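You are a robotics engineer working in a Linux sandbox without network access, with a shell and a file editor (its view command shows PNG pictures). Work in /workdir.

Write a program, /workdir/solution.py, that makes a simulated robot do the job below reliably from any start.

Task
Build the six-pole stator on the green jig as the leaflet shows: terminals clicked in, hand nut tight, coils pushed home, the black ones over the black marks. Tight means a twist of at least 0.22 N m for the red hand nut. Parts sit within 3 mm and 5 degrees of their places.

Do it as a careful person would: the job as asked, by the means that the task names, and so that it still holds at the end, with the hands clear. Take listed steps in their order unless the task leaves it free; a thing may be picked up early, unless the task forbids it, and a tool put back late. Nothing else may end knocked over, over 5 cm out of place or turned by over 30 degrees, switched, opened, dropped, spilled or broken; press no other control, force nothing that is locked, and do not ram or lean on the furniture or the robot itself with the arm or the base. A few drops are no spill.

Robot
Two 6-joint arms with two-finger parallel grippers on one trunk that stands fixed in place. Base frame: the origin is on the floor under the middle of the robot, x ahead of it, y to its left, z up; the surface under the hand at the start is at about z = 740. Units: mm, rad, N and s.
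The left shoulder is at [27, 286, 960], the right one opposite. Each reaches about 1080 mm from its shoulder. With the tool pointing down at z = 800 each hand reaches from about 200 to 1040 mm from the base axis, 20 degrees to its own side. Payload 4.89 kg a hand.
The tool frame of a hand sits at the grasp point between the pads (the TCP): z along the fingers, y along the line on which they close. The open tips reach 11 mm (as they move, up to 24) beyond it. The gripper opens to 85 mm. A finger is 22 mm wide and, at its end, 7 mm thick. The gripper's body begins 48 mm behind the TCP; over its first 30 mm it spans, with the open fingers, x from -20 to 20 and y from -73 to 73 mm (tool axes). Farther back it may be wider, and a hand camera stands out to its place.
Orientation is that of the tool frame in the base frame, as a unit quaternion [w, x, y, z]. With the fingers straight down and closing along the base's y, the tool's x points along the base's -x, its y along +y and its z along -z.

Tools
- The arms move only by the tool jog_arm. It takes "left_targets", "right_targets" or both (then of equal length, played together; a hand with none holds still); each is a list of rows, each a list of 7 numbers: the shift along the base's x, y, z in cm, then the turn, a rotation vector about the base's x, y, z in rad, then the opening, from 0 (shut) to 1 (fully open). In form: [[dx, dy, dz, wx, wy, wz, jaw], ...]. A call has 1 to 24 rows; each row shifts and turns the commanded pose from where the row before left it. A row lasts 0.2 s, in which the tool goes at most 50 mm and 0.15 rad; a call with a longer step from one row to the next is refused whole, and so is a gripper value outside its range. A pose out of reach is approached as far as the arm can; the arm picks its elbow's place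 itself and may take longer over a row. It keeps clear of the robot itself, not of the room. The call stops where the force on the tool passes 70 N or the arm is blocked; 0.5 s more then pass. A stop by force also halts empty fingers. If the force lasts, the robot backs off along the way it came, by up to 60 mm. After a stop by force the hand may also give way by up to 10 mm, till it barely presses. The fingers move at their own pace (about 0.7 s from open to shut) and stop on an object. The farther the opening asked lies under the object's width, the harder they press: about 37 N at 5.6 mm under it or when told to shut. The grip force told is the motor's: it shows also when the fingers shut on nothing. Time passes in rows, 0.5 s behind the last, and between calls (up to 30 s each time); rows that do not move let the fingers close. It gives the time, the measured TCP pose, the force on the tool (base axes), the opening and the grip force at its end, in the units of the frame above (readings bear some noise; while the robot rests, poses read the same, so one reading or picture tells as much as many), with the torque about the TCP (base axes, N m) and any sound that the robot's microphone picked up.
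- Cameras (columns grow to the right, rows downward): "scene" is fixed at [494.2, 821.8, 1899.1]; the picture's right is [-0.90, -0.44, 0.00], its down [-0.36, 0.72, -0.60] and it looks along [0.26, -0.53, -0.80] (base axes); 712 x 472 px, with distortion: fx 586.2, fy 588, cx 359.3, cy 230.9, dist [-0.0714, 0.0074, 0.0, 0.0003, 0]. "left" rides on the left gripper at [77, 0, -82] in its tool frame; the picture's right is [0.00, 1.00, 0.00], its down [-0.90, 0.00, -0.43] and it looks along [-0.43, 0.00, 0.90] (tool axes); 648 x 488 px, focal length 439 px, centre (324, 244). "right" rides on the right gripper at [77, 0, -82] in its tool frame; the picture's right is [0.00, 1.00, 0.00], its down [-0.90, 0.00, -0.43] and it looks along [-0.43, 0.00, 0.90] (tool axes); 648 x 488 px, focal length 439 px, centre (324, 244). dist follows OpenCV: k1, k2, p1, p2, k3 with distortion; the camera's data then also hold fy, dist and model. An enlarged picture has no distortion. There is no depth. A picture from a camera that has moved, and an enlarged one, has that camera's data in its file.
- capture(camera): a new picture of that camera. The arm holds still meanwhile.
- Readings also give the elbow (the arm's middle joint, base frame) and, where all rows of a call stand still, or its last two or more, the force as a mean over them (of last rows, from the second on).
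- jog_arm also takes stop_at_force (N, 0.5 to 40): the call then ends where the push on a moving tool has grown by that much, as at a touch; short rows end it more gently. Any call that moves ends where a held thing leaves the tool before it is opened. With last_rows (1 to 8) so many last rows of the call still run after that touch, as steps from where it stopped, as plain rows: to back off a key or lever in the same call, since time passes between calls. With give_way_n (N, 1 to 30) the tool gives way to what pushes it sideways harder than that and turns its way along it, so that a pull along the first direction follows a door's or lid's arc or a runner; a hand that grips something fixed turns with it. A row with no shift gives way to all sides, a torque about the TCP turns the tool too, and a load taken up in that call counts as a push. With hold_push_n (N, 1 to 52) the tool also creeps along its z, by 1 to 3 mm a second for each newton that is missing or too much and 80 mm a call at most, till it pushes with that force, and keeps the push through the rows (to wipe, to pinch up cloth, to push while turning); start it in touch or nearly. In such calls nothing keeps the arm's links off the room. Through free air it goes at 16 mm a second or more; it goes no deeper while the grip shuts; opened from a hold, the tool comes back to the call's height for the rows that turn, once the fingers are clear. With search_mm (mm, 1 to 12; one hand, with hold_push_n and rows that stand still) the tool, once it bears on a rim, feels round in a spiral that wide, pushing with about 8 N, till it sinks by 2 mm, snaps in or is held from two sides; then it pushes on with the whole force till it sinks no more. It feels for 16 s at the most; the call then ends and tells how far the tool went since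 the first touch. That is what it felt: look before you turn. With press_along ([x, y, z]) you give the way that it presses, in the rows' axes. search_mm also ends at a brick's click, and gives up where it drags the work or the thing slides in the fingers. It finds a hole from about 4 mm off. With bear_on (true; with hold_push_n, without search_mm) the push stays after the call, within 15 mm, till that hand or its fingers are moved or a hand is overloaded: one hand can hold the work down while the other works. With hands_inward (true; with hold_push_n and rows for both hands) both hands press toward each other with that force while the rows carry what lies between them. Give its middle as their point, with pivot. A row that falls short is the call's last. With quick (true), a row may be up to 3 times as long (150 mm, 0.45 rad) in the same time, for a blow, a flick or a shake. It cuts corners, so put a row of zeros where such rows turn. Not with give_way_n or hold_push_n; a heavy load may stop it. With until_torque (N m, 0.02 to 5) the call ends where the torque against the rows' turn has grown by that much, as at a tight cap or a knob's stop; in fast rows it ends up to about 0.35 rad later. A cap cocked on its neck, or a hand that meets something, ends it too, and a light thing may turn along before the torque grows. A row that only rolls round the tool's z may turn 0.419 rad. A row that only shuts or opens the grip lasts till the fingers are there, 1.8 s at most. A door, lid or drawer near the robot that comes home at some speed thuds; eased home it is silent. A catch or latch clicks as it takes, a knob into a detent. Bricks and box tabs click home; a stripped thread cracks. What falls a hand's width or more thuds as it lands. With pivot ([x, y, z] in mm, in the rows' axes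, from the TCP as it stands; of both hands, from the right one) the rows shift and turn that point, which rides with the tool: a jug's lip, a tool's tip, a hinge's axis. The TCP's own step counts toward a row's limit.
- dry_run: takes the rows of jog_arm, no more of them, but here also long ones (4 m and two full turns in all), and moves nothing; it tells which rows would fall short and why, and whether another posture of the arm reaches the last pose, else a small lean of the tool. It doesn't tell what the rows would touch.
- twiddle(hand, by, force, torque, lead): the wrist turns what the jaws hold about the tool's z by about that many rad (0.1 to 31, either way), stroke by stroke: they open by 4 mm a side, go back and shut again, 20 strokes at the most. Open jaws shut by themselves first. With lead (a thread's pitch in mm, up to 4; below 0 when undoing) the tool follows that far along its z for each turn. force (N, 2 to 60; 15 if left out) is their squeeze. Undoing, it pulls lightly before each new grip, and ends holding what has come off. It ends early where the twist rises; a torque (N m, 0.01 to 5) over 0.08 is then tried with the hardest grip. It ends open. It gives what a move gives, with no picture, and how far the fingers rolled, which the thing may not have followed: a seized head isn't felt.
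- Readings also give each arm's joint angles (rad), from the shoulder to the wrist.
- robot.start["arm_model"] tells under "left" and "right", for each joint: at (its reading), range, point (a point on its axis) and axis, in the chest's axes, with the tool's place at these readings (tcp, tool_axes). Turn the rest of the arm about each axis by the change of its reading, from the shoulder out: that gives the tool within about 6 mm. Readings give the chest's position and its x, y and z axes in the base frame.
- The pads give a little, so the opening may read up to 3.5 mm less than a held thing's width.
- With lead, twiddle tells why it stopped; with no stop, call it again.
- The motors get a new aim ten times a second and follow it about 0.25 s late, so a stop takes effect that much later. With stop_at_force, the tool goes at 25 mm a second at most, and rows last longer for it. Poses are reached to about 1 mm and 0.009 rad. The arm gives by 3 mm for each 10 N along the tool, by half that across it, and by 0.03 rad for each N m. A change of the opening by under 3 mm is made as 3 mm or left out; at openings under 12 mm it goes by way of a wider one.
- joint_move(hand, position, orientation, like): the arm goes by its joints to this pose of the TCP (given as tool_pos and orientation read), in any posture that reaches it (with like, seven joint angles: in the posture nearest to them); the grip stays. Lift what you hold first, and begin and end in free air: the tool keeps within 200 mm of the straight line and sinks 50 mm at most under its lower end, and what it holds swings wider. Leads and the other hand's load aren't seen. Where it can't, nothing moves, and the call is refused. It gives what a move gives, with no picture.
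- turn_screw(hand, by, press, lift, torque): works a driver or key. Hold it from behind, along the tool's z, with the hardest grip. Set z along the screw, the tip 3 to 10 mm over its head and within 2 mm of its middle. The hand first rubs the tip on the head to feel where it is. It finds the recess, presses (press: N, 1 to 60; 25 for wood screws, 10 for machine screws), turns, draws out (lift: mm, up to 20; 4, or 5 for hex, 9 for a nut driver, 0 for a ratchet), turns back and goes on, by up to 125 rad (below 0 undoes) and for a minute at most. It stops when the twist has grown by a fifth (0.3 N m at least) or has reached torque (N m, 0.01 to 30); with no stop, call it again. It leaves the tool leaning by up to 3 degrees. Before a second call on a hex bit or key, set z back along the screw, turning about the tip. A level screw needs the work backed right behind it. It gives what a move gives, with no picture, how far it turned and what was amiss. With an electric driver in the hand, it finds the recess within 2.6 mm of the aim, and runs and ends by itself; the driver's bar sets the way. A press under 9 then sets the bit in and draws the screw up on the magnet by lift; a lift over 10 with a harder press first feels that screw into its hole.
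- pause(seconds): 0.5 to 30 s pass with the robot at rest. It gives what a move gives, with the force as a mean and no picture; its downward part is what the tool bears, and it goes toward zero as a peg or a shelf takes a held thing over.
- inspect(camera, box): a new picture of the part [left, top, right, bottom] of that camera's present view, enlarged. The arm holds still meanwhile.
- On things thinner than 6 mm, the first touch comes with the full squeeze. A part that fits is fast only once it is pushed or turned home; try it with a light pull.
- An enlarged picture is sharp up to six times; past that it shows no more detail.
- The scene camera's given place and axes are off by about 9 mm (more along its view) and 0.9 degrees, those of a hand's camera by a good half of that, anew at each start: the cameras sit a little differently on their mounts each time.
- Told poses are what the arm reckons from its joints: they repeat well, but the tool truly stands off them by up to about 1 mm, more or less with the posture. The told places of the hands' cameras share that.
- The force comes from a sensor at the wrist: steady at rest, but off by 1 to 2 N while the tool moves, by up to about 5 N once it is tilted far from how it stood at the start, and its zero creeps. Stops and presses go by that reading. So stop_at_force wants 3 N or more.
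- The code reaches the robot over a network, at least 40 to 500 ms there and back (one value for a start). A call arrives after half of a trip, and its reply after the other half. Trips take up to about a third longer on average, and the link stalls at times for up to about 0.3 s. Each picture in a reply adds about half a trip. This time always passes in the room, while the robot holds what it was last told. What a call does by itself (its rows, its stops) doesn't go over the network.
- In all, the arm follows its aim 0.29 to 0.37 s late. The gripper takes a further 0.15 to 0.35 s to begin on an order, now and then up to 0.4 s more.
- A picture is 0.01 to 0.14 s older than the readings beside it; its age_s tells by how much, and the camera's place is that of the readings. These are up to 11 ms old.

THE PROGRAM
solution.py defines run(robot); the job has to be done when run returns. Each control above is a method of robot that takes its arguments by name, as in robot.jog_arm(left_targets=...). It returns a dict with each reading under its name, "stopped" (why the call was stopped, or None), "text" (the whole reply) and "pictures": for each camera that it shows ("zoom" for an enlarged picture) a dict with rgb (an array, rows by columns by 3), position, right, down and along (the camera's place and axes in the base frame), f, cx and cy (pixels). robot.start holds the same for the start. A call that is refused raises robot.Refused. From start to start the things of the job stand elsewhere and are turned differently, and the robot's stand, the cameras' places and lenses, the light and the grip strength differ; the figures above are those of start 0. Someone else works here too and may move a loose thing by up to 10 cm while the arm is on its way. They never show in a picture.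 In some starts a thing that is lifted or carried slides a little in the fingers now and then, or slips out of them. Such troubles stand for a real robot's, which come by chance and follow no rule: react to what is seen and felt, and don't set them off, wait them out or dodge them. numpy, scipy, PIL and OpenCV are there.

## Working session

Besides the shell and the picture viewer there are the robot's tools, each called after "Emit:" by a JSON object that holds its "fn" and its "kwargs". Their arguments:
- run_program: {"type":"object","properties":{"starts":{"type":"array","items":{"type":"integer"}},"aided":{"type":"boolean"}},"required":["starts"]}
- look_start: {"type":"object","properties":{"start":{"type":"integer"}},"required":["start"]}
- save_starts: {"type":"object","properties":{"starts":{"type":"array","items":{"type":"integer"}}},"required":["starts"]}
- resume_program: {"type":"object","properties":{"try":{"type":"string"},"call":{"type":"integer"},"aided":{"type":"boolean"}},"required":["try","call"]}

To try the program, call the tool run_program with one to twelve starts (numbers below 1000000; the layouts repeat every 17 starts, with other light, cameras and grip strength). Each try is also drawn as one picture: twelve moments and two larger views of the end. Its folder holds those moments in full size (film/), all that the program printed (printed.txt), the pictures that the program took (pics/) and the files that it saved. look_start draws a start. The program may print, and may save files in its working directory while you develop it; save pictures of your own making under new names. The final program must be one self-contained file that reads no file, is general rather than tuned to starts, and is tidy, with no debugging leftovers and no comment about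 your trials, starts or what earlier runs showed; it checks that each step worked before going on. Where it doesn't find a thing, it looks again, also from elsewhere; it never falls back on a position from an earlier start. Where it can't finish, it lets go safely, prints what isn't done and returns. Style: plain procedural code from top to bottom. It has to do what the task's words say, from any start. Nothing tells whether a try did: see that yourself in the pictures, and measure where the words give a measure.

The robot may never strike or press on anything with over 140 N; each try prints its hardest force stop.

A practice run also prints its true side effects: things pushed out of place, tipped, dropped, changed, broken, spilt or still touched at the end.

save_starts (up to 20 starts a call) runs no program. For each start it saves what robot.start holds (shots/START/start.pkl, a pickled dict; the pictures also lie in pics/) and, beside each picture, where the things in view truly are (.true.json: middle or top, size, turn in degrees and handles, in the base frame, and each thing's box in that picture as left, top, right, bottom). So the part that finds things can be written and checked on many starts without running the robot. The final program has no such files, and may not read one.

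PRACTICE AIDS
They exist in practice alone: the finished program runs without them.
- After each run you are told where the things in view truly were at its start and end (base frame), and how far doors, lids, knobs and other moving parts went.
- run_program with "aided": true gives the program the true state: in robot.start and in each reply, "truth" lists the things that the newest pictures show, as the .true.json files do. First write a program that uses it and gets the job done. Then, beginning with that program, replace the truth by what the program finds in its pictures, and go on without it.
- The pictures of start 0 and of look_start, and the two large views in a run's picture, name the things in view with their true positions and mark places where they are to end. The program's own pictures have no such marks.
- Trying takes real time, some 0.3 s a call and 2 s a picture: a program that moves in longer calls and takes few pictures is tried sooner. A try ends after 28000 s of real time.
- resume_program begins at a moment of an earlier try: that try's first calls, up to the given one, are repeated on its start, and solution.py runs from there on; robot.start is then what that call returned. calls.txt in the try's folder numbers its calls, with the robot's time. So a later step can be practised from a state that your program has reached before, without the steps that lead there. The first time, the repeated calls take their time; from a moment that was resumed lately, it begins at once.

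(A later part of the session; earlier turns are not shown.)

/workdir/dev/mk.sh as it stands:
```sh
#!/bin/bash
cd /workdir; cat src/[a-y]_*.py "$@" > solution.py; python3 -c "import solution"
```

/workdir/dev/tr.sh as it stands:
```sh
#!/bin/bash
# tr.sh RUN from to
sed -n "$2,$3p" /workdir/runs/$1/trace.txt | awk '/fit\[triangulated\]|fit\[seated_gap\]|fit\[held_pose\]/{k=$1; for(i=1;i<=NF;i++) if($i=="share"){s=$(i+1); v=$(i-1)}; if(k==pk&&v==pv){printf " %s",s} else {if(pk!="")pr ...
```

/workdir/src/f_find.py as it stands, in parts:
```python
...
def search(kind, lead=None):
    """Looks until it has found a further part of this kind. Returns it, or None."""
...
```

Emit:
{"fn": "run_program", "kwargs": {"starts": [43,44,45,46,47,48,49,50,51,57], "aided": true}}

```text
start 43: the program ran to its end; ended at 1642 s after 618 calls; force stops 0; side effects: none; picture: runs/034_start43/film.png
truly, at the start (base frame, mm): lamination pack middle [590.0, 335.0, 756.0], turned -78.0 degrees; lamination pack middle [620.0, 480.0, 756.0], turned -110.0 degrees; lamination pack middle [740.0, 395.0, 756.0], turned -82.0 degrees; copper rivet middle [510.0, 201.0, 752.0], turned -119.0 degrees; copper rivet middle [608.0, -80.0, 752.0], turned -144.0 degrees; copper rivet middle [813.0, 14.0, 752.0], turned -175.0 degrees; copper coil middle [507.0, -88.0, 754.0], turned 113.0 degrees; copper coil middle [738.0, -166.0, 754.0], turned -93.0 degrees; black coil middle [799.0, -47.0, 754.0], turned 8.0 degrees; copper coil middle [708.0, 292.0, 754.0], turned -70.0 degrees; copper coil middle [717.0, -326.0, 754.0], turned -105.0 degrees; black coil middle [616.0, 18.0, 754.0], turned 33.0 degrees; terminal plate middle [655.0, -210.0, 757.0], turned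 -75.0 degrees; clamp collar middle [454.0, -159.0, 750.0], turned 56.0 degrees; brass terminal middle [631.0, -39.0, 744.0], turned 83.0 degrees; brass terminal middle [475.0, 125.0, 744.0], turned -170.0 degrees
truly, at the end (base frame, mm): lamination pack middle [620.0, 150.0, 787.0], turned -90.0 degrees; lamination pack middle [620.0, 150.0, 782.0], turned -90.0 degrees; lamination pack middle [620.0, 150.0, 791.0], turned -90.0 degrees; copper rivet middle [610.0, 131.0, 786.0], turned -67.0 degrees; copper rivet middle [609.0, 168.0, 786.0], turned -129.0 degrees; copper coil middle [587.0, 131.0, 786.0], turned -150.0 degrees; copper coil middle [587.0, 169.0, 786.0], turned -30.0 degrees; black coil middle [620.0, 111.0, 786.0], turned -90.0 degrees; terminal plate middle [620.0, 150.0, 797.0], turned -90.0 degrees; clamp collar middle [620.0, 150.0, 810.0], turned 90.0 degrees; brass terminal middle [598.0, 150.0, 804.0], turned 164.0 degrees; red hand nut middle [620.0, 150.0, 830.0], turned -142.0 degrees; magnet cage middle [620.0, -600.0, 753.0], turned -90.0 degrees; flywheel cup middle [595.0, -745.0, 757.0], turned -65.0 degrees
The stator is built.

start 44: the program ran to its end; ended at 2127 s after 714 calls; force stops 0; side effects: none; picture: runs/034_start44/film.png
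truly, at the start (base frame, mm): lamination pack middle [790.0, 335.0, 756.0], turned -78.0 degrees; lamination pack middle [820.0, 480.0, 756.0], turned -110.0 degrees; lamination pack middle [940.0, 395.0, 756.0], turned -82.0 degrees; copper rivet middle [709.0, 279.0, 752.0], turned -64.0 degrees; copper rivet middle [899.0, 167.0, 752.0], turned -108.0 degrees; copper rivet middle [860.0, -107.0, 752.0], turned -22.0 degrees; copper coil middle [859.0, 10.0, 754.0], turned -3.0 degrees; copper coil middle [637.0, 168.0, 754.0], turned -111.0 degrees; black coil middle [942.0, -248.0, 754.0], turned -14.0 degrees; copper coil middle [676.0, 51.0, 754.0], turned 43.0 degrees; copper coil middle [699.0, 128.0, 754.0], turned -70.0 degrees; black coil middle [923.0, 77.0, 754.0], turned -26.0 degrees; terminal plate middle [855.0, -210.0, 757.0], turned -75.0 degrees; clamp collar middle [674.0, -92.0, 750.0], turned -105.0 degrees; brass terminal middle [905.0, 252.0, 744.0], turned -161.0 degrees; brass terminal middle [987.0, 55.0, 744.0], turned 83.0 degrees
truly, at the end (base frame, mm): lamination pack middle [820.0, 150.0, 791.0], turned -90.0 degrees; lamination pack middle [820.0, 150.0, 782.0], turned -90.0 degrees; lamination pack middle [820.0, 150.0, 787.0], turned -90.0 degrees; copper rivet middle [809.0, 132.0, 786.0], turned -28.0 degrees; copper rivet middle [809.0, 168.0, 786.0], turned -133.0 degrees; copper rivet middle [841.0, 150.0, 786.0], turned -129.0 degrees; copper coil middle [787.0, 131.0, 786.0], turned 30.0 degrees; copper coil middle [854.0, 169.0, 786.0], turned -150.0 degrees; black coil middle [821.0, 188.0, 786.0], turned -90.0 degrees; copper coil middle [787.0, 169.0, 786.0], turned -30.0 degrees; copper coil middle [854.0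, 131.0, 786.0], turned -30.0 degrees; black coil middle [820.0, 112.0, 786.0], turned -90.0 degrees; terminal plate middle [820.0, 150.0, 797.0], turned -90.0 degrees; clamp collar middle [820.0, 150.0, 810.0], turned -91.0 degrees; brass terminal middle [831.0, 131.0, 804.0], turned 166.0 degrees; brass terminal middle [798.0, 150.0, 804.0], turned 154.0 degrees
The stator is built.

start 45: the program ran to its end; ended at 1791 s after 699 calls; force stops 0; side effects: none; picture: runs/034_start45/film.png
truly, at the start (base frame, mm): lamination pack middle [690.0, 385.0, 756.0], turned -78.0 degrees; lamination pack middle [720.0, 530.0, 756.0], turned -110.0 degrees; lamination pack middle [840.0, 445.0, 756.0], turned -82.0 degrees; copper rivet middle [604.0, 390.0, 752.0], turned -93.0 degrees; copper rivet middle [915.0, 122.0, 752.0], turned -93.0 degrees; copper rivet middle [917.0, 81.0, 752.0], turned 152.0 degrees; copper coil middle [757.0, 71.0, 754.0], turned -173.0 degrees; copper coil middle [886.0, -86.0, 754.0], turned -47.0 degrees; black coil middle [654.0, 20.0, 754.0], turned -101.0 degrees; copper coil middle [589.0, 200.0, 754.0], turned -120.0 degrees; copper coil middle [803.0, 350.0, 754.0], turned -47.0 degrees; black coil middle [639.0, -104.0, 754.0], turned 90.0 degrees; terminal plate middle [755.0, -160.0, 757.0], turned -75.0 degrees; clamp collar middle [767.0, -82.0, 750.0], turned 91.0 degrees; brass terminal middle [721.0, -36.0, 744.0], turned 30.0 degrees; brass terminal middle [818.0, -94.0, 744.0], turned -173.0 degrees
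truly, at the end (base frame, mm): lamination pack middle [720.0, 200.0, 782.0], turned -90.0 degrees; lamination pack middle [720.0, 200.0, 787.0], turned -90.0 degrees; lamination pack middle [720.0, 200.0, 791.0], turned -90.0 degrees; copper rivet middle [710.0, 218.0, 786.0], turned -144.0 degrees; copper rivet middle [742.0, 200.0, 786.0], turned -89.0 degrees; copper rivet middle [710.0, 182.0, 786.0], turned -164.0 degrees; copper coil middle [687.0, 181.0, 786.0], turned -150.0 degrees; copper coil middle [754.0, 181.0, 786.0], turned 150.0 degrees; black coil middle [720.0, 238.0, 786.0], turned -90.0 degrees; copper coil middle [687.0, 219.0, 786.0], turned 150.0 degrees; copper coil middle [754.0, 219.0, 786.0], turned -150.0 degrees; black coil middle [721.0, 162.0, 786.0], turned 90.0 degrees; terminal plate middle [720.0, 200.0, 797.0], turned -91.0 degrees; clamp collar middle [720.0, 200.0, 810.0], turned 109.0 degrees; brass terminal middle [699.0, 200.0, 804.0], turned 163.0 degrees; brass terminal middle [731.0, 181.0, 804.0], turned -79.0 degrees
The stator is built.

start 46: the program ran to its end; ended at 1764 s after 666 calls; force stops 0; side effects: none; picture: runs/034_start46/film.png
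truly, at the start (base frame, mm): lamination pack middle [740.0, 285.0, 756.0], turned -78.0 degrees; lamination pack middle [770.0, 430.0, 756.0], turned -110.0 degrees; lamination pack middle [890.0, 345.0, 756.0], turned -82.0 degrees; copper rivet middle [870.0, 201.0, 752.0], turned -28.0 degrees; copper rivet middle [852.0, 25.0, 752.0], turned -140.0 degrees; copper rivet middle [625.0, 73.0, 752.0], turned -40.0 degrees; copper coil middle [890.0, -239.0, 754.0], turned -30.0 degrees; copper coil middle [573.0, -21.0, 754.0], turned -65.0 degrees; black coil middle [774.0, -21.0, 754.0], turned -53.0 degrees; copper coil middle [906.0, -315.0, 754.0], turned 19.0 degrees; copper coil middle [827.0, -168.0, 754.0], turned 97.0 degrees; black coil middle [928.0, -174.0, 754.0], turned -94.0 degrees; terminal plate middle [805.0, -260.0, 757.0], turned -75.0 degrees; clamp collar middle [898.0, 38.0, 750.0], turned 51.0 degrees; brass terminal middle [850.0, -56.0, 749.0], turned -86.0 degrees; brass terminal middle [900.0, 104.0, 744.0], turned -83.0 degrees
truly, at the end (base frame, mm): lamination pack middle [770.0, 100.0, 787.0], turned -90.0 degrees; lamination pack middle [770.0, 100.0, 782.0], turned -90.0 degrees; lamination pack middle [770.0, 100.0, 791.0], turned -90.0 degrees; copper rivet middle [791.0, 99.0, 786.0], turned -32.0 degrees; copper rivet middle [759.0, 81.0, 786.0], turned -108.0 degrees; copper rivet middle [759.0, 118.0, 786.0], turned -52.0 degrees; copper coil middle [737.0, 119.0, 786.0], turned -30.0 degrees; copper coil middle [803.0, 81.0, 786.0], turned -30.0 degrees; black coil middle [770.0, 138.0, 786.0], turned -90.0 degrees; copper coil middle [737.0, 80.0, 786.0], turned 30.0 degrees; copper coil middle [803.0, 118.0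, 786.0], turned 30.0 degrees; black coil middle [770.0, 62.0, 786.0], turned -90.0 degrees; terminal plate middle [770.0, 100.0, 797.0], turned -90.0 degrees; clamp collar middle [770.0, 99.0, 810.0], turned 67.0 degrees; brass terminal middle [748.0, 100.0, 804.0], turned -176.0 degrees; brass terminal middle [780.0, 81.0, 804.0], turned 132.0 degrees
The stator is built.

start 47: the program ran to its end; ended at 1841 s after 617 calls; force stops 0; side effects: none; picture: runs/034_start47/film.png
truly, at the start (base frame, mm): lamination pack middle [640.0, 235.0, 756.0], turned -78.0 degrees; lamination pack middle [670.0, 380.0, 756.0], turned -110.0 degrees; lamination pack middle [790.0, 295.0, 756.0], turned -82.0 degrees; copper rivet middle [914.0, 289.0, 752.0], turned -110.0 degrees; copper rivet middle [471.0, 13.0, 752.0], turned -85.0 degrees; copper rivet middle [615.0, -137.0, 752.0], turned 136.0 degrees; copper coil middle [764.0, 149.0, 754.0], turned 10.0 degrees; copper coil middle [555.0, 28.0, 754.0], turned 101.0 degrees; black coil middle [691.0, -102.0, 754.0], turned -133.0 degrees; copper coil middle [423.0, -217.0, 754.0], turned 151.0 degrees; copper coil middle [471.0, 120.0, 754.0], turned 157.0 degrees; black coil middle [823.0, -224.0, 754.0], turned -137.0 degrees; terminal plate middle [705.0, -310.0, 757.0], turned -75.0 degrees; clamp collar middle [792.0, 57.0, 750.0], turned 36.0 degrees; brass terminal middle [527.0, 68.0, 744.0], turned -172.0 degrees; brass terminal middle [835.0, -319.0, 744.0], turned 178.0 degrees
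truly, at the end (base frame, mm): lamination pack middle [670.0, 50.0, 791.0], turned -90.0 degrees; lamination pack middle [670.0, 50.0, 782.0], turned -90.0 degrees; lamination pack middle [670.0, 50.0, 787.0], turned -90.0 degrees; copper rivet middle [691.0, 50.0, 786.0], turned -94.0 degrees; copper rivet middle [659.0, 68.0, 786.0], turned -73.0 degrees; copper rivet middle [659.0, 32.0, 786.0], turned -175.0 degrees; copper coil middle [637.0, 31.0, 786.0], turned 30.0 degrees; copper coil middle [704.0, 69.0, 786.0], turned -150.0 degrees; black coil middle [671.0, 12.0, 786.0], turned 90.0 degrees; copper coil middle [637.0, 69.0, 786.0], turned 150.0 degrees; copper coil middle [703.0, 31.0, 786.0], turned 150.0 degrees; black coil middle [670.0, 88.0, 786.0], turned -90.0 degrees; terminal plate middle [670.0, 50.0, 797.0], turned -89.0 degrees; clamp collar middle [670.0, 50.0, 810.0], turned 38.0 degrees; brass terminal middle [648.0, 50.0, 804.0], turned 138.0 degrees; brass terminal middle [680.0, 69.0, 804.0], turned -140.0 degrees
The stator is built.

start 48: the program ran to its end; ended at 1687 s after 638 calls; force stops 0; side effects: none; picture: runs/034_start48/film.png
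truly, at the start (base frame, mm): lamination pack middle [640.0, 235.0, 756.0], turned -78.0 degrees; lamination pack middle [670.0, 380.0, 756.0], turned -110.0 degrees; lamination pack middle [790.0, 295.0, 756.0], turned -82.0 degrees; copper rivet middle [810.0, 121.0, 757.0], turned -46.0 degrees; copper rivet middle [757.0, 178.0, 752.0], turned -60.0 degrees; copper rivet middle [849.0, -127.0, 752.0], turned 131.0 degrees; copper coil middle [677.0, -227.0, 754.0], turned -140.0 degrees; copper coil middle [615.0, -86.0, 754.0], turned 108.0 degrees; black coil middle [685.0, -106.0, 754.0], turned -159.0 degrees; copper coil middle [545.0, 96.0, 754.0], turned 15.0 degrees; copper coil middle [626.0, -217.0, 754.0], turned 77.0 degrees; black coil middle [595.0, -291.0, 754.0], turned -16.0 degrees; terminal plate middle [705.0, -310.0, 757.0], turned -75.0 degrees; clamp collar middle [574.0, -348.0, 750.0], turned 163.0 degrees; brass terminal middle [604.0, -401.0, 744.0], turned -1.0 degrees; brass terminal middle [635.0, 133.0, 744.0], turned 175.0 degrees
truly, at the end (base frame, mm): lamination pack middle [670.0, 50.0, 791.0], turned -90.0 degrees; lamination pack middle [670.0, 50.0, 782.0], turned -90.0 degrees; lamination pack middle [670.0, 50.0, 787.0], turned -90.0 degrees; copper rivet middle [659.0, 32.0, 786.0], turned -11.0 degrees; copper rivet middle [659.0, 69.0, 786.0], turned 107.0 degrees; copper coil middle [637.0, 31.0, 786.0], turned -150.0 degrees; copper coil middle [637.0, 69.0, 786.0], turned -30.0 degrees; black coil middle [670.0, 12.0, 786.0], turned -90.0 degrees; terminal plate middle [670.0, 50.0, 797.0], turned -91.0 degrees; clamp collar middle [670.0, 50.0, 810.0], turned -166.0 degrees; brass terminal middle [648.0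, 50.0, 804.0], turned 34.0 degrees; red hand nut middle [670.0, 50.0, 830.0], turned -140.0 degrees; magnet cage middle [670.0, -700.0, 753.0], turned -90.0 degrees
The stator is built.

start 49: the program ran to its end; ended at 1780 s after 637 calls; force stops 0; side effects: none; picture: runs/034_start49/film.png
truly, at the start (base frame, mm): lamination pack middle [740.0, 335.0, 756.0], turned -78.0 degrees; lamination pack middle [770.0, 480.0, 756.0], turned -110.0 degrees; lamination pack middle [890.0, 395.0, 756.0], turned -82.0 degrees; copper rivet middle [878.0, 182.0, 752.0], turned -126.0 degrees; copper rivet middle [670.0, 163.0, 752.0], turned 136.0 degrees; copper rivet middle [908.0, 141.0, 752.0], turned -95.0 degrees; copper coil middle [744.0, -59.0, 754.0], turned -78.0 degrees; copper coil middle [598.0, -5.0, 754.0], turned -87.0 degrees; black coil middle [687.0, -112.0, 754.0], turned 137.0 degrees; copper coil middle [653.0, 12.0, 754.0], turned 160.0 degrees; copper coil middle [825.0, -284.0, 754.0], turned 96.0 degrees; black coil middle [886.0, -177.0, 754.0], turned 169.0 degrees; terminal plate middle [805.0, -210.0, 757.0], turned -75.0 degrees; clamp collar middle [899.0, 98.0, 750.0], turned -137.0 degrees; brass terminal middle [646.0, 119.0, 744.0], turned -89.0 degrees; brass terminal middle [636.0, 195.0, 744.0], turned -89.0 degrees
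truly, at the end (base frame, mm): lamination pack middle [770.0, 150.0, 787.0], turned -90.0 degrees; lamination pack middle [770.0, 150.0, 782.0], turned -90.0 degrees; lamination pack middle [770.0, 150.0, 791.0], turned -90.0 degrees; copper rivet middle [759.0, 131.0, 786.0], turned -87.0 degrees; copper rivet middle [791.0, 149.0, 786.0], turned 117.0 degrees; copper rivet middle [759.0, 168.0, 786.0], turned -117.0 degrees; copper coil middle [803.0, 168.0, 786.0], turned 30.0 degrees; copper coil middle [803.0, 131.0, 786.0], turned -30.0 degrees; black coil middle [769.0, 112.0, 786.0], turned 90.0 degrees; copper coil middle [737.0, 169.0, 786.0], turned 150.0 degrees; copper coil middle [737.0, 131.0, 786.0], turned -150.0 degrees; black coil middle [770.0, 188.0, 786.0], turned 90.0 degrees; terminal plate middle [770.0, 150.0, 797.0], turned -90.0 degrees; clamp collar middle [769.0, 150.0, 810.0], turned -131.0 degrees; brass terminal middle [780.0, 168.0, 804.0], turned -145.0 degrees; brass terminal middle [780.0, 131.0, 804.0], turned 148.0 degrees
The stator is built.

start 50: the program ran to its end; ended at 1506 s after 594 calls; force stops 0; side effects: none; picture: runs/034_start50/film.png
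truly, at the start (base frame, mm): lamination pack middle [640.0, 235.0, 756.0], turned -78.0 degrees; lamination pack middle [670.0, 380.0, 756.0], turned -110.0 degrees; lamination pack middle [790.0, 295.0, 756.0], turned -82.0 degrees; copper rivet middle [895.0, 358.0, 752.0], turned -24.0 degrees; copper rivet middle [782.0, 449.0, 752.0], turned 179.0 degrees; copper rivet middle [535.0, -41.0, 752.0], turned -70.0 degrees; copper coil middle [550.0, -119.0, 754.0], turned 147.0 degrees; copper coil middle [614.0, -265.0, 754.0], turned -107.0 degrees; black coil middle [550.0, -1.0, 754.0], turned -112.0 degrees; copper coil middle [482.0, -258.0, 754.0], turned -73.0 degrees; copper coil middle [684.0, -158.0, 754.0], turned -177.0 degrees; black coil middle [673.0, -65.0, 754.0], turned 135.0 degrees; terminal plate middle [705.0, -310.0, 757.0], turned -75.0 degrees; clamp collar middle [635.0, -391.0, 750.0], turned 173.0 degrees; brass terminal middle [802.0, -7.0, 744.0], turned -167.0 degrees; brass terminal middle [804.0, 88.0, 749.0], turned -7.0 degrees
truly, at the end (base frame, mm): lamination pack middle [670.0, 50.0, 791.0], turned -90.0 degrees; lamination pack middle [670.0, 50.0, 782.0], turned -90.0 degrees; lamination pack middle [670.0, 50.0, 787.0], turned -90.0 degrees; copper rivet middle [659.0, 68.0, 786.0], turned -48.0 degrees; copper rivet middle [659.0, 31.0, 786.0], turned -162.0 degrees; copper coil middle [637.0, 68.0, 786.0], turned -30.0 degrees; black coil middle [670.0, 12.0, 786.0], turned -90.0 degrees; copper coil middle [637.0, 31.0, 786.0], turned -150.0 degrees; terminal plate middle [670.0, 50.0, 797.0], turned -92.0 degrees; clamp collar middle [670.0, 50.0, 810.0], turned -144.0 degrees; brass terminal middle [648.0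, 50.0, 804.0], turned 162.0 degrees; red hand nut middle [670.0, 50.0, 830.0], turned 91.0 degrees; magnet cage middle [670.0, -700.0, 753.0], turned -90.0 degrees
The stator is built.

start 51: the program ran to its end; ended at 1561 s after 624 calls; force stops 0; side effects: st post1 on the floor; picture: runs/034_start51/film.png
truly, at the start (base frame, mm): lamination pack middle [790.0, 285.0, 756.0], turned -78.0 degrees; lamination pack middle [820.0, 430.0, 756.0], turned -110.0 degrees; lamination pack middle [940.0, 345.0, 756.0], turned -82.0 degrees; copper rivet middle [923.0, 127.0, 752.0], turned 12.0 degrees; copper rivet middle [985.0, 36.0, 752.0], turned 134.0 degrees; copper rivet middle [732.0, 189.0, 752.0], turned 177.0 degrees; copper coil middle [795.0, -59.0, 754.0], turned -180.0 degrees; copper coil middle [715.0, 68.0, 754.0], turned 167.0 degrees; black coil middle [718.0, -260.0, 754.0], turned -88.0 degrees; copper coil middle [884.0, 235.0, 754.0], turned -149.0 degrees; copper coil middle [807.0, -168.0, 754.0], turned 84.0 degrees; black coil middle [1032.0, -149.0, 754.0], turned 109.0 degrees; terminal plate middle [855.0, -260.0, 757.0], turned -75.0 degrees; clamp collar middle [847.0, -7.0, 750.0], turned 55.0 degrees; brass terminal middle [705.0, -144.0, 744.0], turned -64.0 degrees; brass terminal middle [799.0, -121.0, 744.0], turned 44.0 degrees
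truly, at the end (base frame, mm): lamination pack middle [820.0, 100.0, 787.0], turned -90.0 degrees; lamination pack middle [820.0, 99.0, 782.0], turned -90.0 degrees; lamination pack middle [819.0, 100.0, 791.0], turned -90.0 degrees; copper rivet middle [809.0, 118.0, 786.0], turned -17.0 degrees; copper coil middle [795.0, -59.0, 754.0], turned -180.0 degrees; copper coil middle [715.0, 68.0, 754.0], turned 167.0 degrees; black coil middle [718.0, -260.0, 754.0], turned -88.0 degrees; copper coil middle [884.0, 235.0, 754.0], turned -149.0 degrees; copper coil middle [807.0, -168.0, 754.0], turned 84.0 degrees; black coil middle [1032.0, -149.0, 754.0], turned 109.0 degrees; terminal plate middle [820.0, 99.0, 797.0], turned -90.0 degrees; clamp collar middle [847.0, -7.0, 750.0], turned 55.0 degrees; brass terminal middle [830.0, 81.0, 804.0], turned 151.0 degrees; brass terminal middle [830.0, 118.0, 804.0], turned -167.0 degrees; red hand nut middle [645.0, -114.0, 750.0], turned 171.0 degrees
Not done: 1 x terminal not fitted; 1 x collar not fitted; 1 x nut not fitted; 2 x black coil not fitted; 4 x copper coil not fitted

start 57: the program ran to its end; ended at 1880 s after 679 calls; force stops 0; side effects: none; picture: runs/034_start57/film.png
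truly, at the start (base frame, mm): lamination pack middle [740.0, 185.0, 756.0], turned -78.0 degrees; lamination pack middle [770.0, 330.0, 756.0], turned -110.0 degrees; lamination pack middle [890.0, 245.0, 756.0], turned -82.0 degrees; copper rivet middle [702.0, -211.0, 752.0], turned 39.0 degrees; copper rivet middle [844.0, 106.0, 752.0], turned 48.0 degrees; copper rivet middle [932.0, 163.0, 752.0], turned -130.0 degrees; copper coil middle [877.0, -349.0, 754.0], turned -117.0 degrees; copper coil middle [977.0, -246.0, 754.0], turned 74.0 degrees; black coil middle [695.0, -335.0, 754.0], turned -147.0 degrees; copper coil middle [568.0, 61.0, 754.0], turned 139.0 degrees; copper coil middle [915.0, -9.0, 754.0], turned -173.0 degrees; black coil middle [904.0, -71.0, 754.0], turned 100.0 degrees; terminal plate middle [805.0, -360.0, 757.0], turned -75.0 degrees; clamp collar middle [788.0, -129.0, 750.0], turned -78.0 degrees; brass terminal middle [984.0, -332.0, 744.0], turned -172.0 degrees; brass terminal middle [877.0, 4.0, 744.0], turned 64.0 degrees
truly, at the end (base frame, mm): lamination pack middle [770.0, 0.0, 791.0], turned -90.0 degrees; lamination pack middle [770.0, 0.0, 782.0], turned -90.0 degrees; lamination pack middle [770.0, 0.0, 787.0], turned -90.0 degrees; copper rivet middle [760.0, -18.0, 786.0], turned 64.0 degrees; copper rivet middle [759.0, 18.0, 786.0], turned 37.0 degrees; copper rivet middle [791.0, 0.0, 786.0], turned -157.0 degrees; copper coil middle [803.0, 19.0, 786.0], turned -150.0 degrees; copper coil middle [737.0, 19.0, 786.0], turned -30.0 degrees; black coil middle [770.0, -38.0, 786.0], turned -90.0 degrees; copper coil middle [803.0, -19.0, 786.0], turned 150.0 degrees; copper coil middle [737.0, -19.0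, 786.0], turned -150.0 degrees; black coil middle [769.0, 38.0, 786.0], turned -90.0 degrees; terminal plate middle [770.0, 0.0, 797.0], turned -88.0 degrees; clamp collar middle [770.0, 0.0, 810.0], turned -75.0 degrees; brass terminal middle [780.0, 19.0, 804.0], turned -137.0 degrees; brass terminal middle [781.0, -18.0, 804.0], turned 134.0 degrees
The stator is built.
```

```bash
cd /workdir; python3 dev/sum.py runs/034_start*/ | grep -v "stops so far" | grep -v "build pl/" | cut -c1-170
```

```text
== runs/034_start43/ The stator is built.
 L402 [8:terminal] < pick_up False cpu0
 L403 [8:terminal] > search terminal [473.88 124.52 745.38] t=659.2 call=278
== runs/034_start44/ The stator is built.
 L595 [8:terminal] < seated_gap (1.85, 0.01) cpu0
 L686 [9:terminal] < seated_gap (1.44, 0.01) cpu0
== runs/034_start45/ The stator is built.
 L43 [0:pack] #68 jog_arm left pos[839.8, 445.6, 802.2] open 54.4 row 7 left: the held thing left the tool
 L46 [0:pack] < pick_up False cpu0
 L47 [0:pack] > search pack [841.28 445.2  782.81] t=172.5 call=71
 L149 [2:pack] > search pack t=294.9 call=125
 L168 [2:pack] #142 jog_arm left pos[806.3, 389.2, 901.1] open 54.8 row 6 left: the held thing left the tool
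 L171 [2:pack] < slide_in False cpu0
 L172 [2:pack] > search pack [807.3  384.27 882.08] t=340.8 call=143
 L527 [7:terminal] < seated_gap (1.92, 0.01) cpu0
 L1060 [15:copper coil] #586 jog_arm left pos[799.0, 333.8, 899.9] open 17.2 row 5 left: the held thing left the tool
 L1063 [15:copper coil] < slide_in False cpu0
 L1064 [15:copper coil] > search copper coil [800.47 333.45 880.08] t=1540.7 call=587
== runs/034_start46/ The stator is built.
 L411 [8:terminal] #287 jog_arm right pos[773.2, -92.9, 899.5] open 0.0 row 6 right: the held thing left the tool
 L413 [8:terminal] < hand_over False cpu0
 L414 [8:terminal] > search terminal [772.67 -90.71 880.17] t=676.7 call=288
 L725 [13:black coil] #478 jog_arm left pos[772.6, 20.0, 899.3] open 17.1 row 5 left: the held thing left the tool
 L728 [13:black coil] < slide_in False cpu0
 L729 [13:black coil] > search black coil [771.8   19.35 879.46] t=1298.0 call=479
 L732 [13:black coil] < stray_on_work None cpu1
 L870 [15:copper coil] < slide_in False cpu0
== runs/034_start47/ The stator is built.
 L428 [8:terminal] #289 jog_arm right pos[806.6, -302.9, 899.0] open 0.0 row 4 right: the held thing left the tool
 L430 [8:terminal] < hand_over False cpu0
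 L431 [8:terminal] > search terminal [ 805.41 -303.11  879.27] t=778.3 call=290
== runs/034_start48/ The stator is built.
 L360 [7:terminal] #260 jog_arm left pos[579.4, 27.6, 899.3] open 0.0 row 10 left: the held thing left the tool
 L363 [7:terminal] < slide_in False cpu0
 L364 [7:terminal] > search terminal [578.38  19.54 881.62] t=603.9 call=261
 L373 [7:terminal] < stray_on_work <terminal [576.    7.8 745.2] up[ 0.02 -0.    1.  ] s1.00 rise0.00> cpu12
 L540 [9:terminal] ! plan <terminal [634.6 134.3 745.3] up[ 1.  0. -0.] s1.00 rise-0.70> rel [-35.  83. -36.] shift pl/0338.pkl
 L542 [9:terminal] < pick_up False cpu0
 L543 [9:terminal] > search terminal [634.56 134.32 745.34] t=792.5 call=340
 L546 [9:terminal] < stray_on_work None cpu23
== runs/034_start49/ The stator is built.
 L523 [8:terminal] < seated_gap (1.96, 0.01) cpu0
== runs/034_start50/ The stator is built.
== runs/034_start51/ Not done: 1 x terminal not fitted; 1 x collar not fitted; 1 x nut not fitted; 2 x black coil not fitted; 4 x copper coil not fitted
 L558 [9:terminal] < pick_up False cpu0
 L559 [9:terminal] > search terminal [ 797.08 -122.05  745.45] t=872.4 call=350
 L576 [9:terminal] #363 jog_arm right pos[684.9, -36.0, 899.2] open 0.0 row 18 right: the held thing left the tool
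 L577 [9:terminal] #364 pause right pos[685.0, -36.0, 899.2] open 0.0 None heard: thud, thud, thud
 L578 [9:terminal] < hand_over False cpu0
 L579 [9:terminal] > search terminal [683.78 -26.79 882.05] t=906.7 call=364
 L583 [9:terminal] < stray_on_work None cpu7
 L584 [9:terminal] < search None cpu17
 L585 [9:terminal] > search terminal t=975.0 call=387
 L588 [9:terminal] < stray_on_work None cpu12
 L590 [9:terminal] < examine None cpu3
 L592 [9:terminal] < examine None cpu3
 L594 [9:terminal] < examine None cpu2
 L596 [9:terminal] < examine None cpu3
 L598 [9:terminal] < examine None cpu3
 L601 [9:terminal] < examine None cpu4
 L603 [9:terminal] < examine None cpu3
 L604 [9:terminal] < search None cpu80
 L605 [9:terminal] > search terminal t=1277.4 call=508
 L608 [9:terminal] < stray_on_work None cpu7
 L610 [9:terminal] < examine None cpu2
 L612 [9:terminal] < examine None cpu3
 L614 [9:terminal] < examine None cpu2
 L616 [9:terminal] < examine None cpu3
 L618 [9:terminal] < examine None cpu3
 L620 [9:terminal] < examine None cpu3
 L621 [9:terminal] < search None cpu71
 L622 [9:terminal] < do_step False cpu179
== runs/034_start57/ The stator is built.
 L346 [7:terminal] ! plan <terminal [878.3   4.4 745.5] up[1. 0. 0.] s1.00 rise0.43> rel [107.   5. -36.] shift pl/0244.pkl
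```

```bash
cd /workdir && cat > dev/dropstat.py <<'E'
import re,glob,collections,sys,math
S=collections.defaultdict(list)
for f in sorted(glob.glob('/workdir/runs/*/trace.txt')):
    n=int(f.split('/')[-2][:3])
    if n<12: continue
    cur=None
    for l in open(f):
        m=re.search(r'> search (\w+(?: coil)?) \[(.*?)\]',l)
        if m:
            p=[float(x) for x in m[2].split()]; cur=(m[1],p) if p[2]>800 else None
        m=re.search(r'< search (None|<\w+(?: coil)? \[(.*?)\])',l)
        if m and cur:
            d=None if m[1]=='None' else round(math.dist([float(x) for x in m[2].split()][:2],cur[1][:2]))
            S[cur[0].split()[-1]].append((d,n)); cur=None
for k,v in S.items(): print(k,len(v),sorted([d for d,n in v if d is not None]),'lost',[n for d,n in v if d is None])
E
python3 dev/dropstat.py; dev/tr.sh 034_start51 560 580 200; dev/tr.sh 034_start46 845 900 200; dev/tr.sh 034_start48 536 560 200
```

```text
pack 25 [1, 6, 8, 16, 23, 31, 38, 47, 55, 60, 62, 63, 68, 70, 84, 86, 97, 99, 101, 107, 114, 122, 129, 239] lost [12]
rivet 21 [1, 1, 15, 15, 16, 18, 26, 31, 31, 31, 31, 52, 54, 62, 62, 67, 86, 103, 108, 108] lost [12]
terminal 24 [1, 12, 12, 14, 14, 14, 21, 24, 29, 29, 29, 37, 44, 51, 68, 76, 84, 101, 103, 133, 136, 196] lost [12, 34]
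coil 24 [0, 0, 17, 31, 37, 41, 48, 62, 63, 86, 87, 90, 94, 96, 101, 101, 115, 119, 122, 132, 133, 162, 335] lost [12]
collar 3 [78, 127, 128] lost []
plate 6 [3, 22, 42, 46, 53] lost [17]
nut 3 [103, 125, 143] lost []
  > examine <terminal [746.3 -86.7 745.4] up[1. 0. 0.] s0.64 rise0.00> t=875.4 call=352
   fit[triangulated] v140 0.86 0.86 0.47
  < examine <terminal [746.2 -86.  745.5] up[ 1. -0. -0.] s1.00 rise0.48> cpu3
 < search <terminal [746.2 -86.  745.5] up[ 1. -0. -0.] s1.00 rise0.48> cpu5
 < best_handover (<right w8.8 o21.8 c0.1 tilt0 tool[754. -78. 766.] G[20.6  0.  -1.8]>, <None w8.8 oNone c0.0 tilt45 tool[649.  25. 876.] G[ 0.   0.  35.2]>, <left w8.8 o21.8 c0.0 tilt0 tool[797.  99.
 > pick_up <terminal [746.2 -86.  745.5] up[ 1. -0. -0.] s1.00 rise0.48> <right w8.8 o21.8 c0.1 tilt0 tool[754. -78. 766.] G[20.6  0.  -1.8]> t=885.1 call=357
  #360 right {'sf': 5.0} pos[755.5, -77.0, 765.6] F[-1.0, 0.0, 0.0] open 22.3 g0.1  
  #361 right {} pos[755.5, -77.0, 765.6] F[-1.0, -0.2, 0.3] open 8.9 g30.8  
  #362 right {'sf': 15.0} pos[755.2, -77.1, 795.3] F[-0.5, 0.0, 0.4] open 8.9 g30.4  
 < pick_up True cpu0
 > hand_over <right w8.8 o21.8 c0.1 tilt0 tool[754. -78. 766.] G[20.6  0.  -1.8]> <None w8.8 oNone c0.0 tilt45 tool[649.  25. 876.] G[ 0.   0.  35.2]> <left w8.8 o21.8 c0.0 tilt0 tool[797.  99. 831.] 
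  #363 right {} pos[684.9, -36.0, 899.2] F[-1.5, -2.2, -0.5] open 0.0 g23.1 stop=stopped in row 18 (right hand): the held thing left the tool heard: thud | stopped in row 18 (right hand): the held thi
  #364 pause right {'seconds': 1.0} pos[685.0, -36.0, 899.2] F[-1.4, -2.2, -0.3] open 0.0 g23.0  heard: thud, thud, thud
 < hand_over False cpu0
 > search terminal [683.78 -26.79 882.05] t=906.7 call=364
  > stray_on_work terminal t=924.4 call=370
   fit[seated_gap] v197 0.95 0.95 0.64 0.40
  < seated_gap (-0.34, 0.00) cpu0
 < finish True cpu0
< do_step True cpu5
> do_step <step copper coil [-19.  33.   7.]> t=1451.8 call=542
 > examine <copper coil [ 825.4 -168.8  755.6] up[-0.  0.  1.] s0.87 rise0.00> t=1466.2 call=548
   fit[triangulated] v203 0.92 0.92 0.92 0.72 0.92
 < examine <copper coil [ 825.7 -168.6  755.7] up[0. 0. 1.] s1.00 rise-0.12> cpu4
 < best_move (<left w26.9 o39.9 c2.4 tilt30 tool[ 824. -159.  773.] G[ 9.9  0.  17.2]>, <left w26.9 o39.9 c2.8 tilt30 tool[817. 126. 805.] G[ 9.9  0.  17.2]>) cpu0
 > pick_up <copper coil [ 825.7 -168.6  755.7] up[0. 0. 1.] s1.00 rise-0.12> <left w26.9 o39.9 c2.4 tilt30 tool[ 824. -159.  773.] G[ 9.9  0.  17.2]> t=1480.2 call=554
  #559 left {'sf': 5.0} pos[825.1, -157.4, 772.4] F[-0.4, -0.3, 0.0] open 39.9 g0.1  
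  #560 left {} pos[825.1, -157.4, 772.6] F[-0.2, -0.3, 0.2] open 26.7 g27.3  
  #561 left {'sf': 15.0} pos[825.1, -157.4, 802.4] F[-0.6, -0.5, -0.9] open 26.7 g27.5  
 < pick_up True cpu0
  < line_up None cpu0
 < slide_in False cpu0
 > set_down <left w26.9 o39.9 c2.0 tilt30 tool[598.   4. 774.] G[ 9.9  0.  17.2]> t=1509.9 call=562
   fit[held_pose] v205 0.62 0.62 0.88 0.93 0.92 0.93 0.92 0.89
   held v205 copper coil 0.93 slid [-0.   0.1  2.7] [-0.2 -0.1 -0.2]
  < true_grip [11.28 -0.09 19.59] r[  -0.2 -149.9    0.4] cpu0
  #565 left {'sf': 4.0} pos[599.9, 3.6, 776.5] F[-0.2, -1.5, -0.1] open 26.7 g27.0 stop=stopped in row 17 (left hand): the force on the tool changed by as much as was asked
  #566 left {} pos[599.9, 3.6, 776.6] F[-0.1, -1.1, -0.3] open 39.6 g0.1  
 < set_down None cpu1
 > examine <copper coil [589.    8.9 756.5] up[0. 0. 1.] s1.01 rise0.00> t=1521.8 call=567
   fit[triangulated] v208 0.96 0.96 0.95 0.96 0.54
 < examine <copper coil [589.4   8.5 755.7] up[ 0. -0.  1.] s1.00 rise-0.27> cpu4
 < best_move (<left w26.9 o39.9 c0.0 tilt0 tool[589.   9. 776.] G[ 0.   0.  19.9]>, <left w26.9 o39.9 c0.6 tilt0 tool[808. 121. 808.] G[ 0.   0.  19.9]>) cpu0
 > pick_up <copper coil [589.4   8.5 755.7] up[ 0. -0.  1.] s1.00 rise-0.27> <left w26.9 o39.9 c0.0 tilt0 tool[589.   9. 776.] G[ 0.   0.  19.9]> t=1529.3 call=572
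  #575 left {'sf': 5.0} pos[590.3, 8.9, 775.7] F[0.0, -0.5, -0.4] open 39.6 g0.1  
  #576 left {} pos[590.3, 8.9, 775.7] F[-0.1, -0.7, -0.3] open 26.7 g28.5  
  #577 left {'sf': 15.0} pos[590.7, 8.8, 805.4] F[0.0, -0.7, -1.6] open 26.7 g28.6  
 < pick_up True cpu0
  < best_move (<left w19.0 o32.0 c0.5 tilt2 tool[635. 143. 767.] G[18.6 14.7  9.5]>, <left w19.0 o32.0 c0.1 tilt2 tool[482.  -5. 768.] G[18.6 14.7  9.5]>) cpu2
 < best_shift (<left w19.0 o32.0 c0.5 tilt2 tool[635. 143. 767.] G[18.6 14.7  9.5]>, <left w19.0 o32.0 c0.1 tilt2 tool[482.  -5. 768.] G[18.6 14.7  9.5]>) cpu2
 ! plan <terminal [634.6 134.3 745.3] up[ 1.  0. -0.] s1.00 rise-0.70> rel [-35.  83. -36.] shift pl/0338.pkl
 > pick_up <terminal [634.6 134.3 745.3] up[ 1.  0. -0.] s1.00 rise-0.70> <left w19.0 o32.0 c0.5 tilt2 tool[635. 143. 767.] G[18.6 14.7  9.5]> t=784.1 call=338
 < pick_up False cpu0
 > search terminal [634.56 134.32 745.34] t=792.5 call=340
  > stray_on_work terminal t=792.5 call=340
   strays 133 []
  < stray_on_work None cpu23
  > examine <terminal [703.5 218.9 745.3] up[ 1. -0. -0.] s0.64 rise0.00> t=836.6 call=349
   fit[triangulated] v139 0.81 0.83 0.82 0.81
  < examine <terminal [703.7 219.1 745.3] up[1. 0. 0.] s1.00 rise-0.24> cpu3
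 < search <terminal [703.7 219.1 745.3] up[1. 0. 0.] s1.00 rise-0.24> cpu27
 < best_handover (<right w8.8 o21.8 c0.6 tilt0 tool[692. 220. 766.] G[-20.6   0.   -1.8]>, <None w8.8 oNone c0.0 tilt45 tool[499.  25. 876.] G[ 0.   0.  35.2]>, <left w8.8 o21.8 c0.0 tilt0 tool[648.  
 > pick_up <terminal [703.7 219.1 745.3] up[1. 0. 0.] s1.00 rise-0.24> <right w8.8 o21.8 c0.6 tilt0 tool[692. 220. 766.] G[-20.6   0.   -1.8]> t=845.4 call=354
  #358 right {'sf': 5.0} pos[692.6, 219.9, 765.2] F[1.2, -1.3, 0.0] open 21.6 g0.1  
  #359 right {} pos[692.6, 219.9, 765.3] F[0.9, -0.8, 0.9] open 8.8 g32.9  
```

```bash
cd /workdir && cat dev/drop.py; grep -h "left the tool" runs/0{15,16,28,32,33,34}_*/trace.txt | grep jog_arm | sed -E 's/.*pos\[([^]]*)\].*/\1/' | awk -F, '{printf "%d ", $3}'
```

```text
# dev only: lets go of parts over the jig once, to practise recovery
import random as _rd
_slide=slide_in; _dropped=set()
def slide_in(step,hold):
    n=len(cell['built']); _rd.seed(int(cell['jig'][0,3]*1000)+n)
    if n not in _dropped and _rd.random()<DROP_P:
        _dropped.add(n); hand=hold['hand']; T=lifted(hold["T"]@hold["grip"]["G"])
        T=shifted(T,_rd.uniform(0,55)*heading(_rd.uniform(0,6.3)))
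        if travel(hand,T) and holding(hold):
            _p('! dropping',step['kind'],(place(T,(0,0,20))-cell['jig'][:3,3]).round())
            h=arms[hand]['hold']; release(hand,hold['grip']['width']+8); arms[hand]['hold']=h; set_opening(hand,hold['grip']['width']-10)
            return False
        return False
    return _slide(step,hold)
DROP_P=0.25
803 802 802 889 855 889 888 889 844 901 899 899 898 899 802 809 901 900 899 899 900 899 900 864 900 802 901 899 899 899 899 899 899 
```

```bash
cd /workdir && sed -i 's/DROP_P=0.25/DROP_P=0.22/' dev/drop.py && dev/mk.sh dev/dbg.py dev/drop.py && rm -rf runs/01[0-3]_* && tail -3 solution.py
```

```text
        return False
    return _slide(step,hold)
DROP_P=0.22
```

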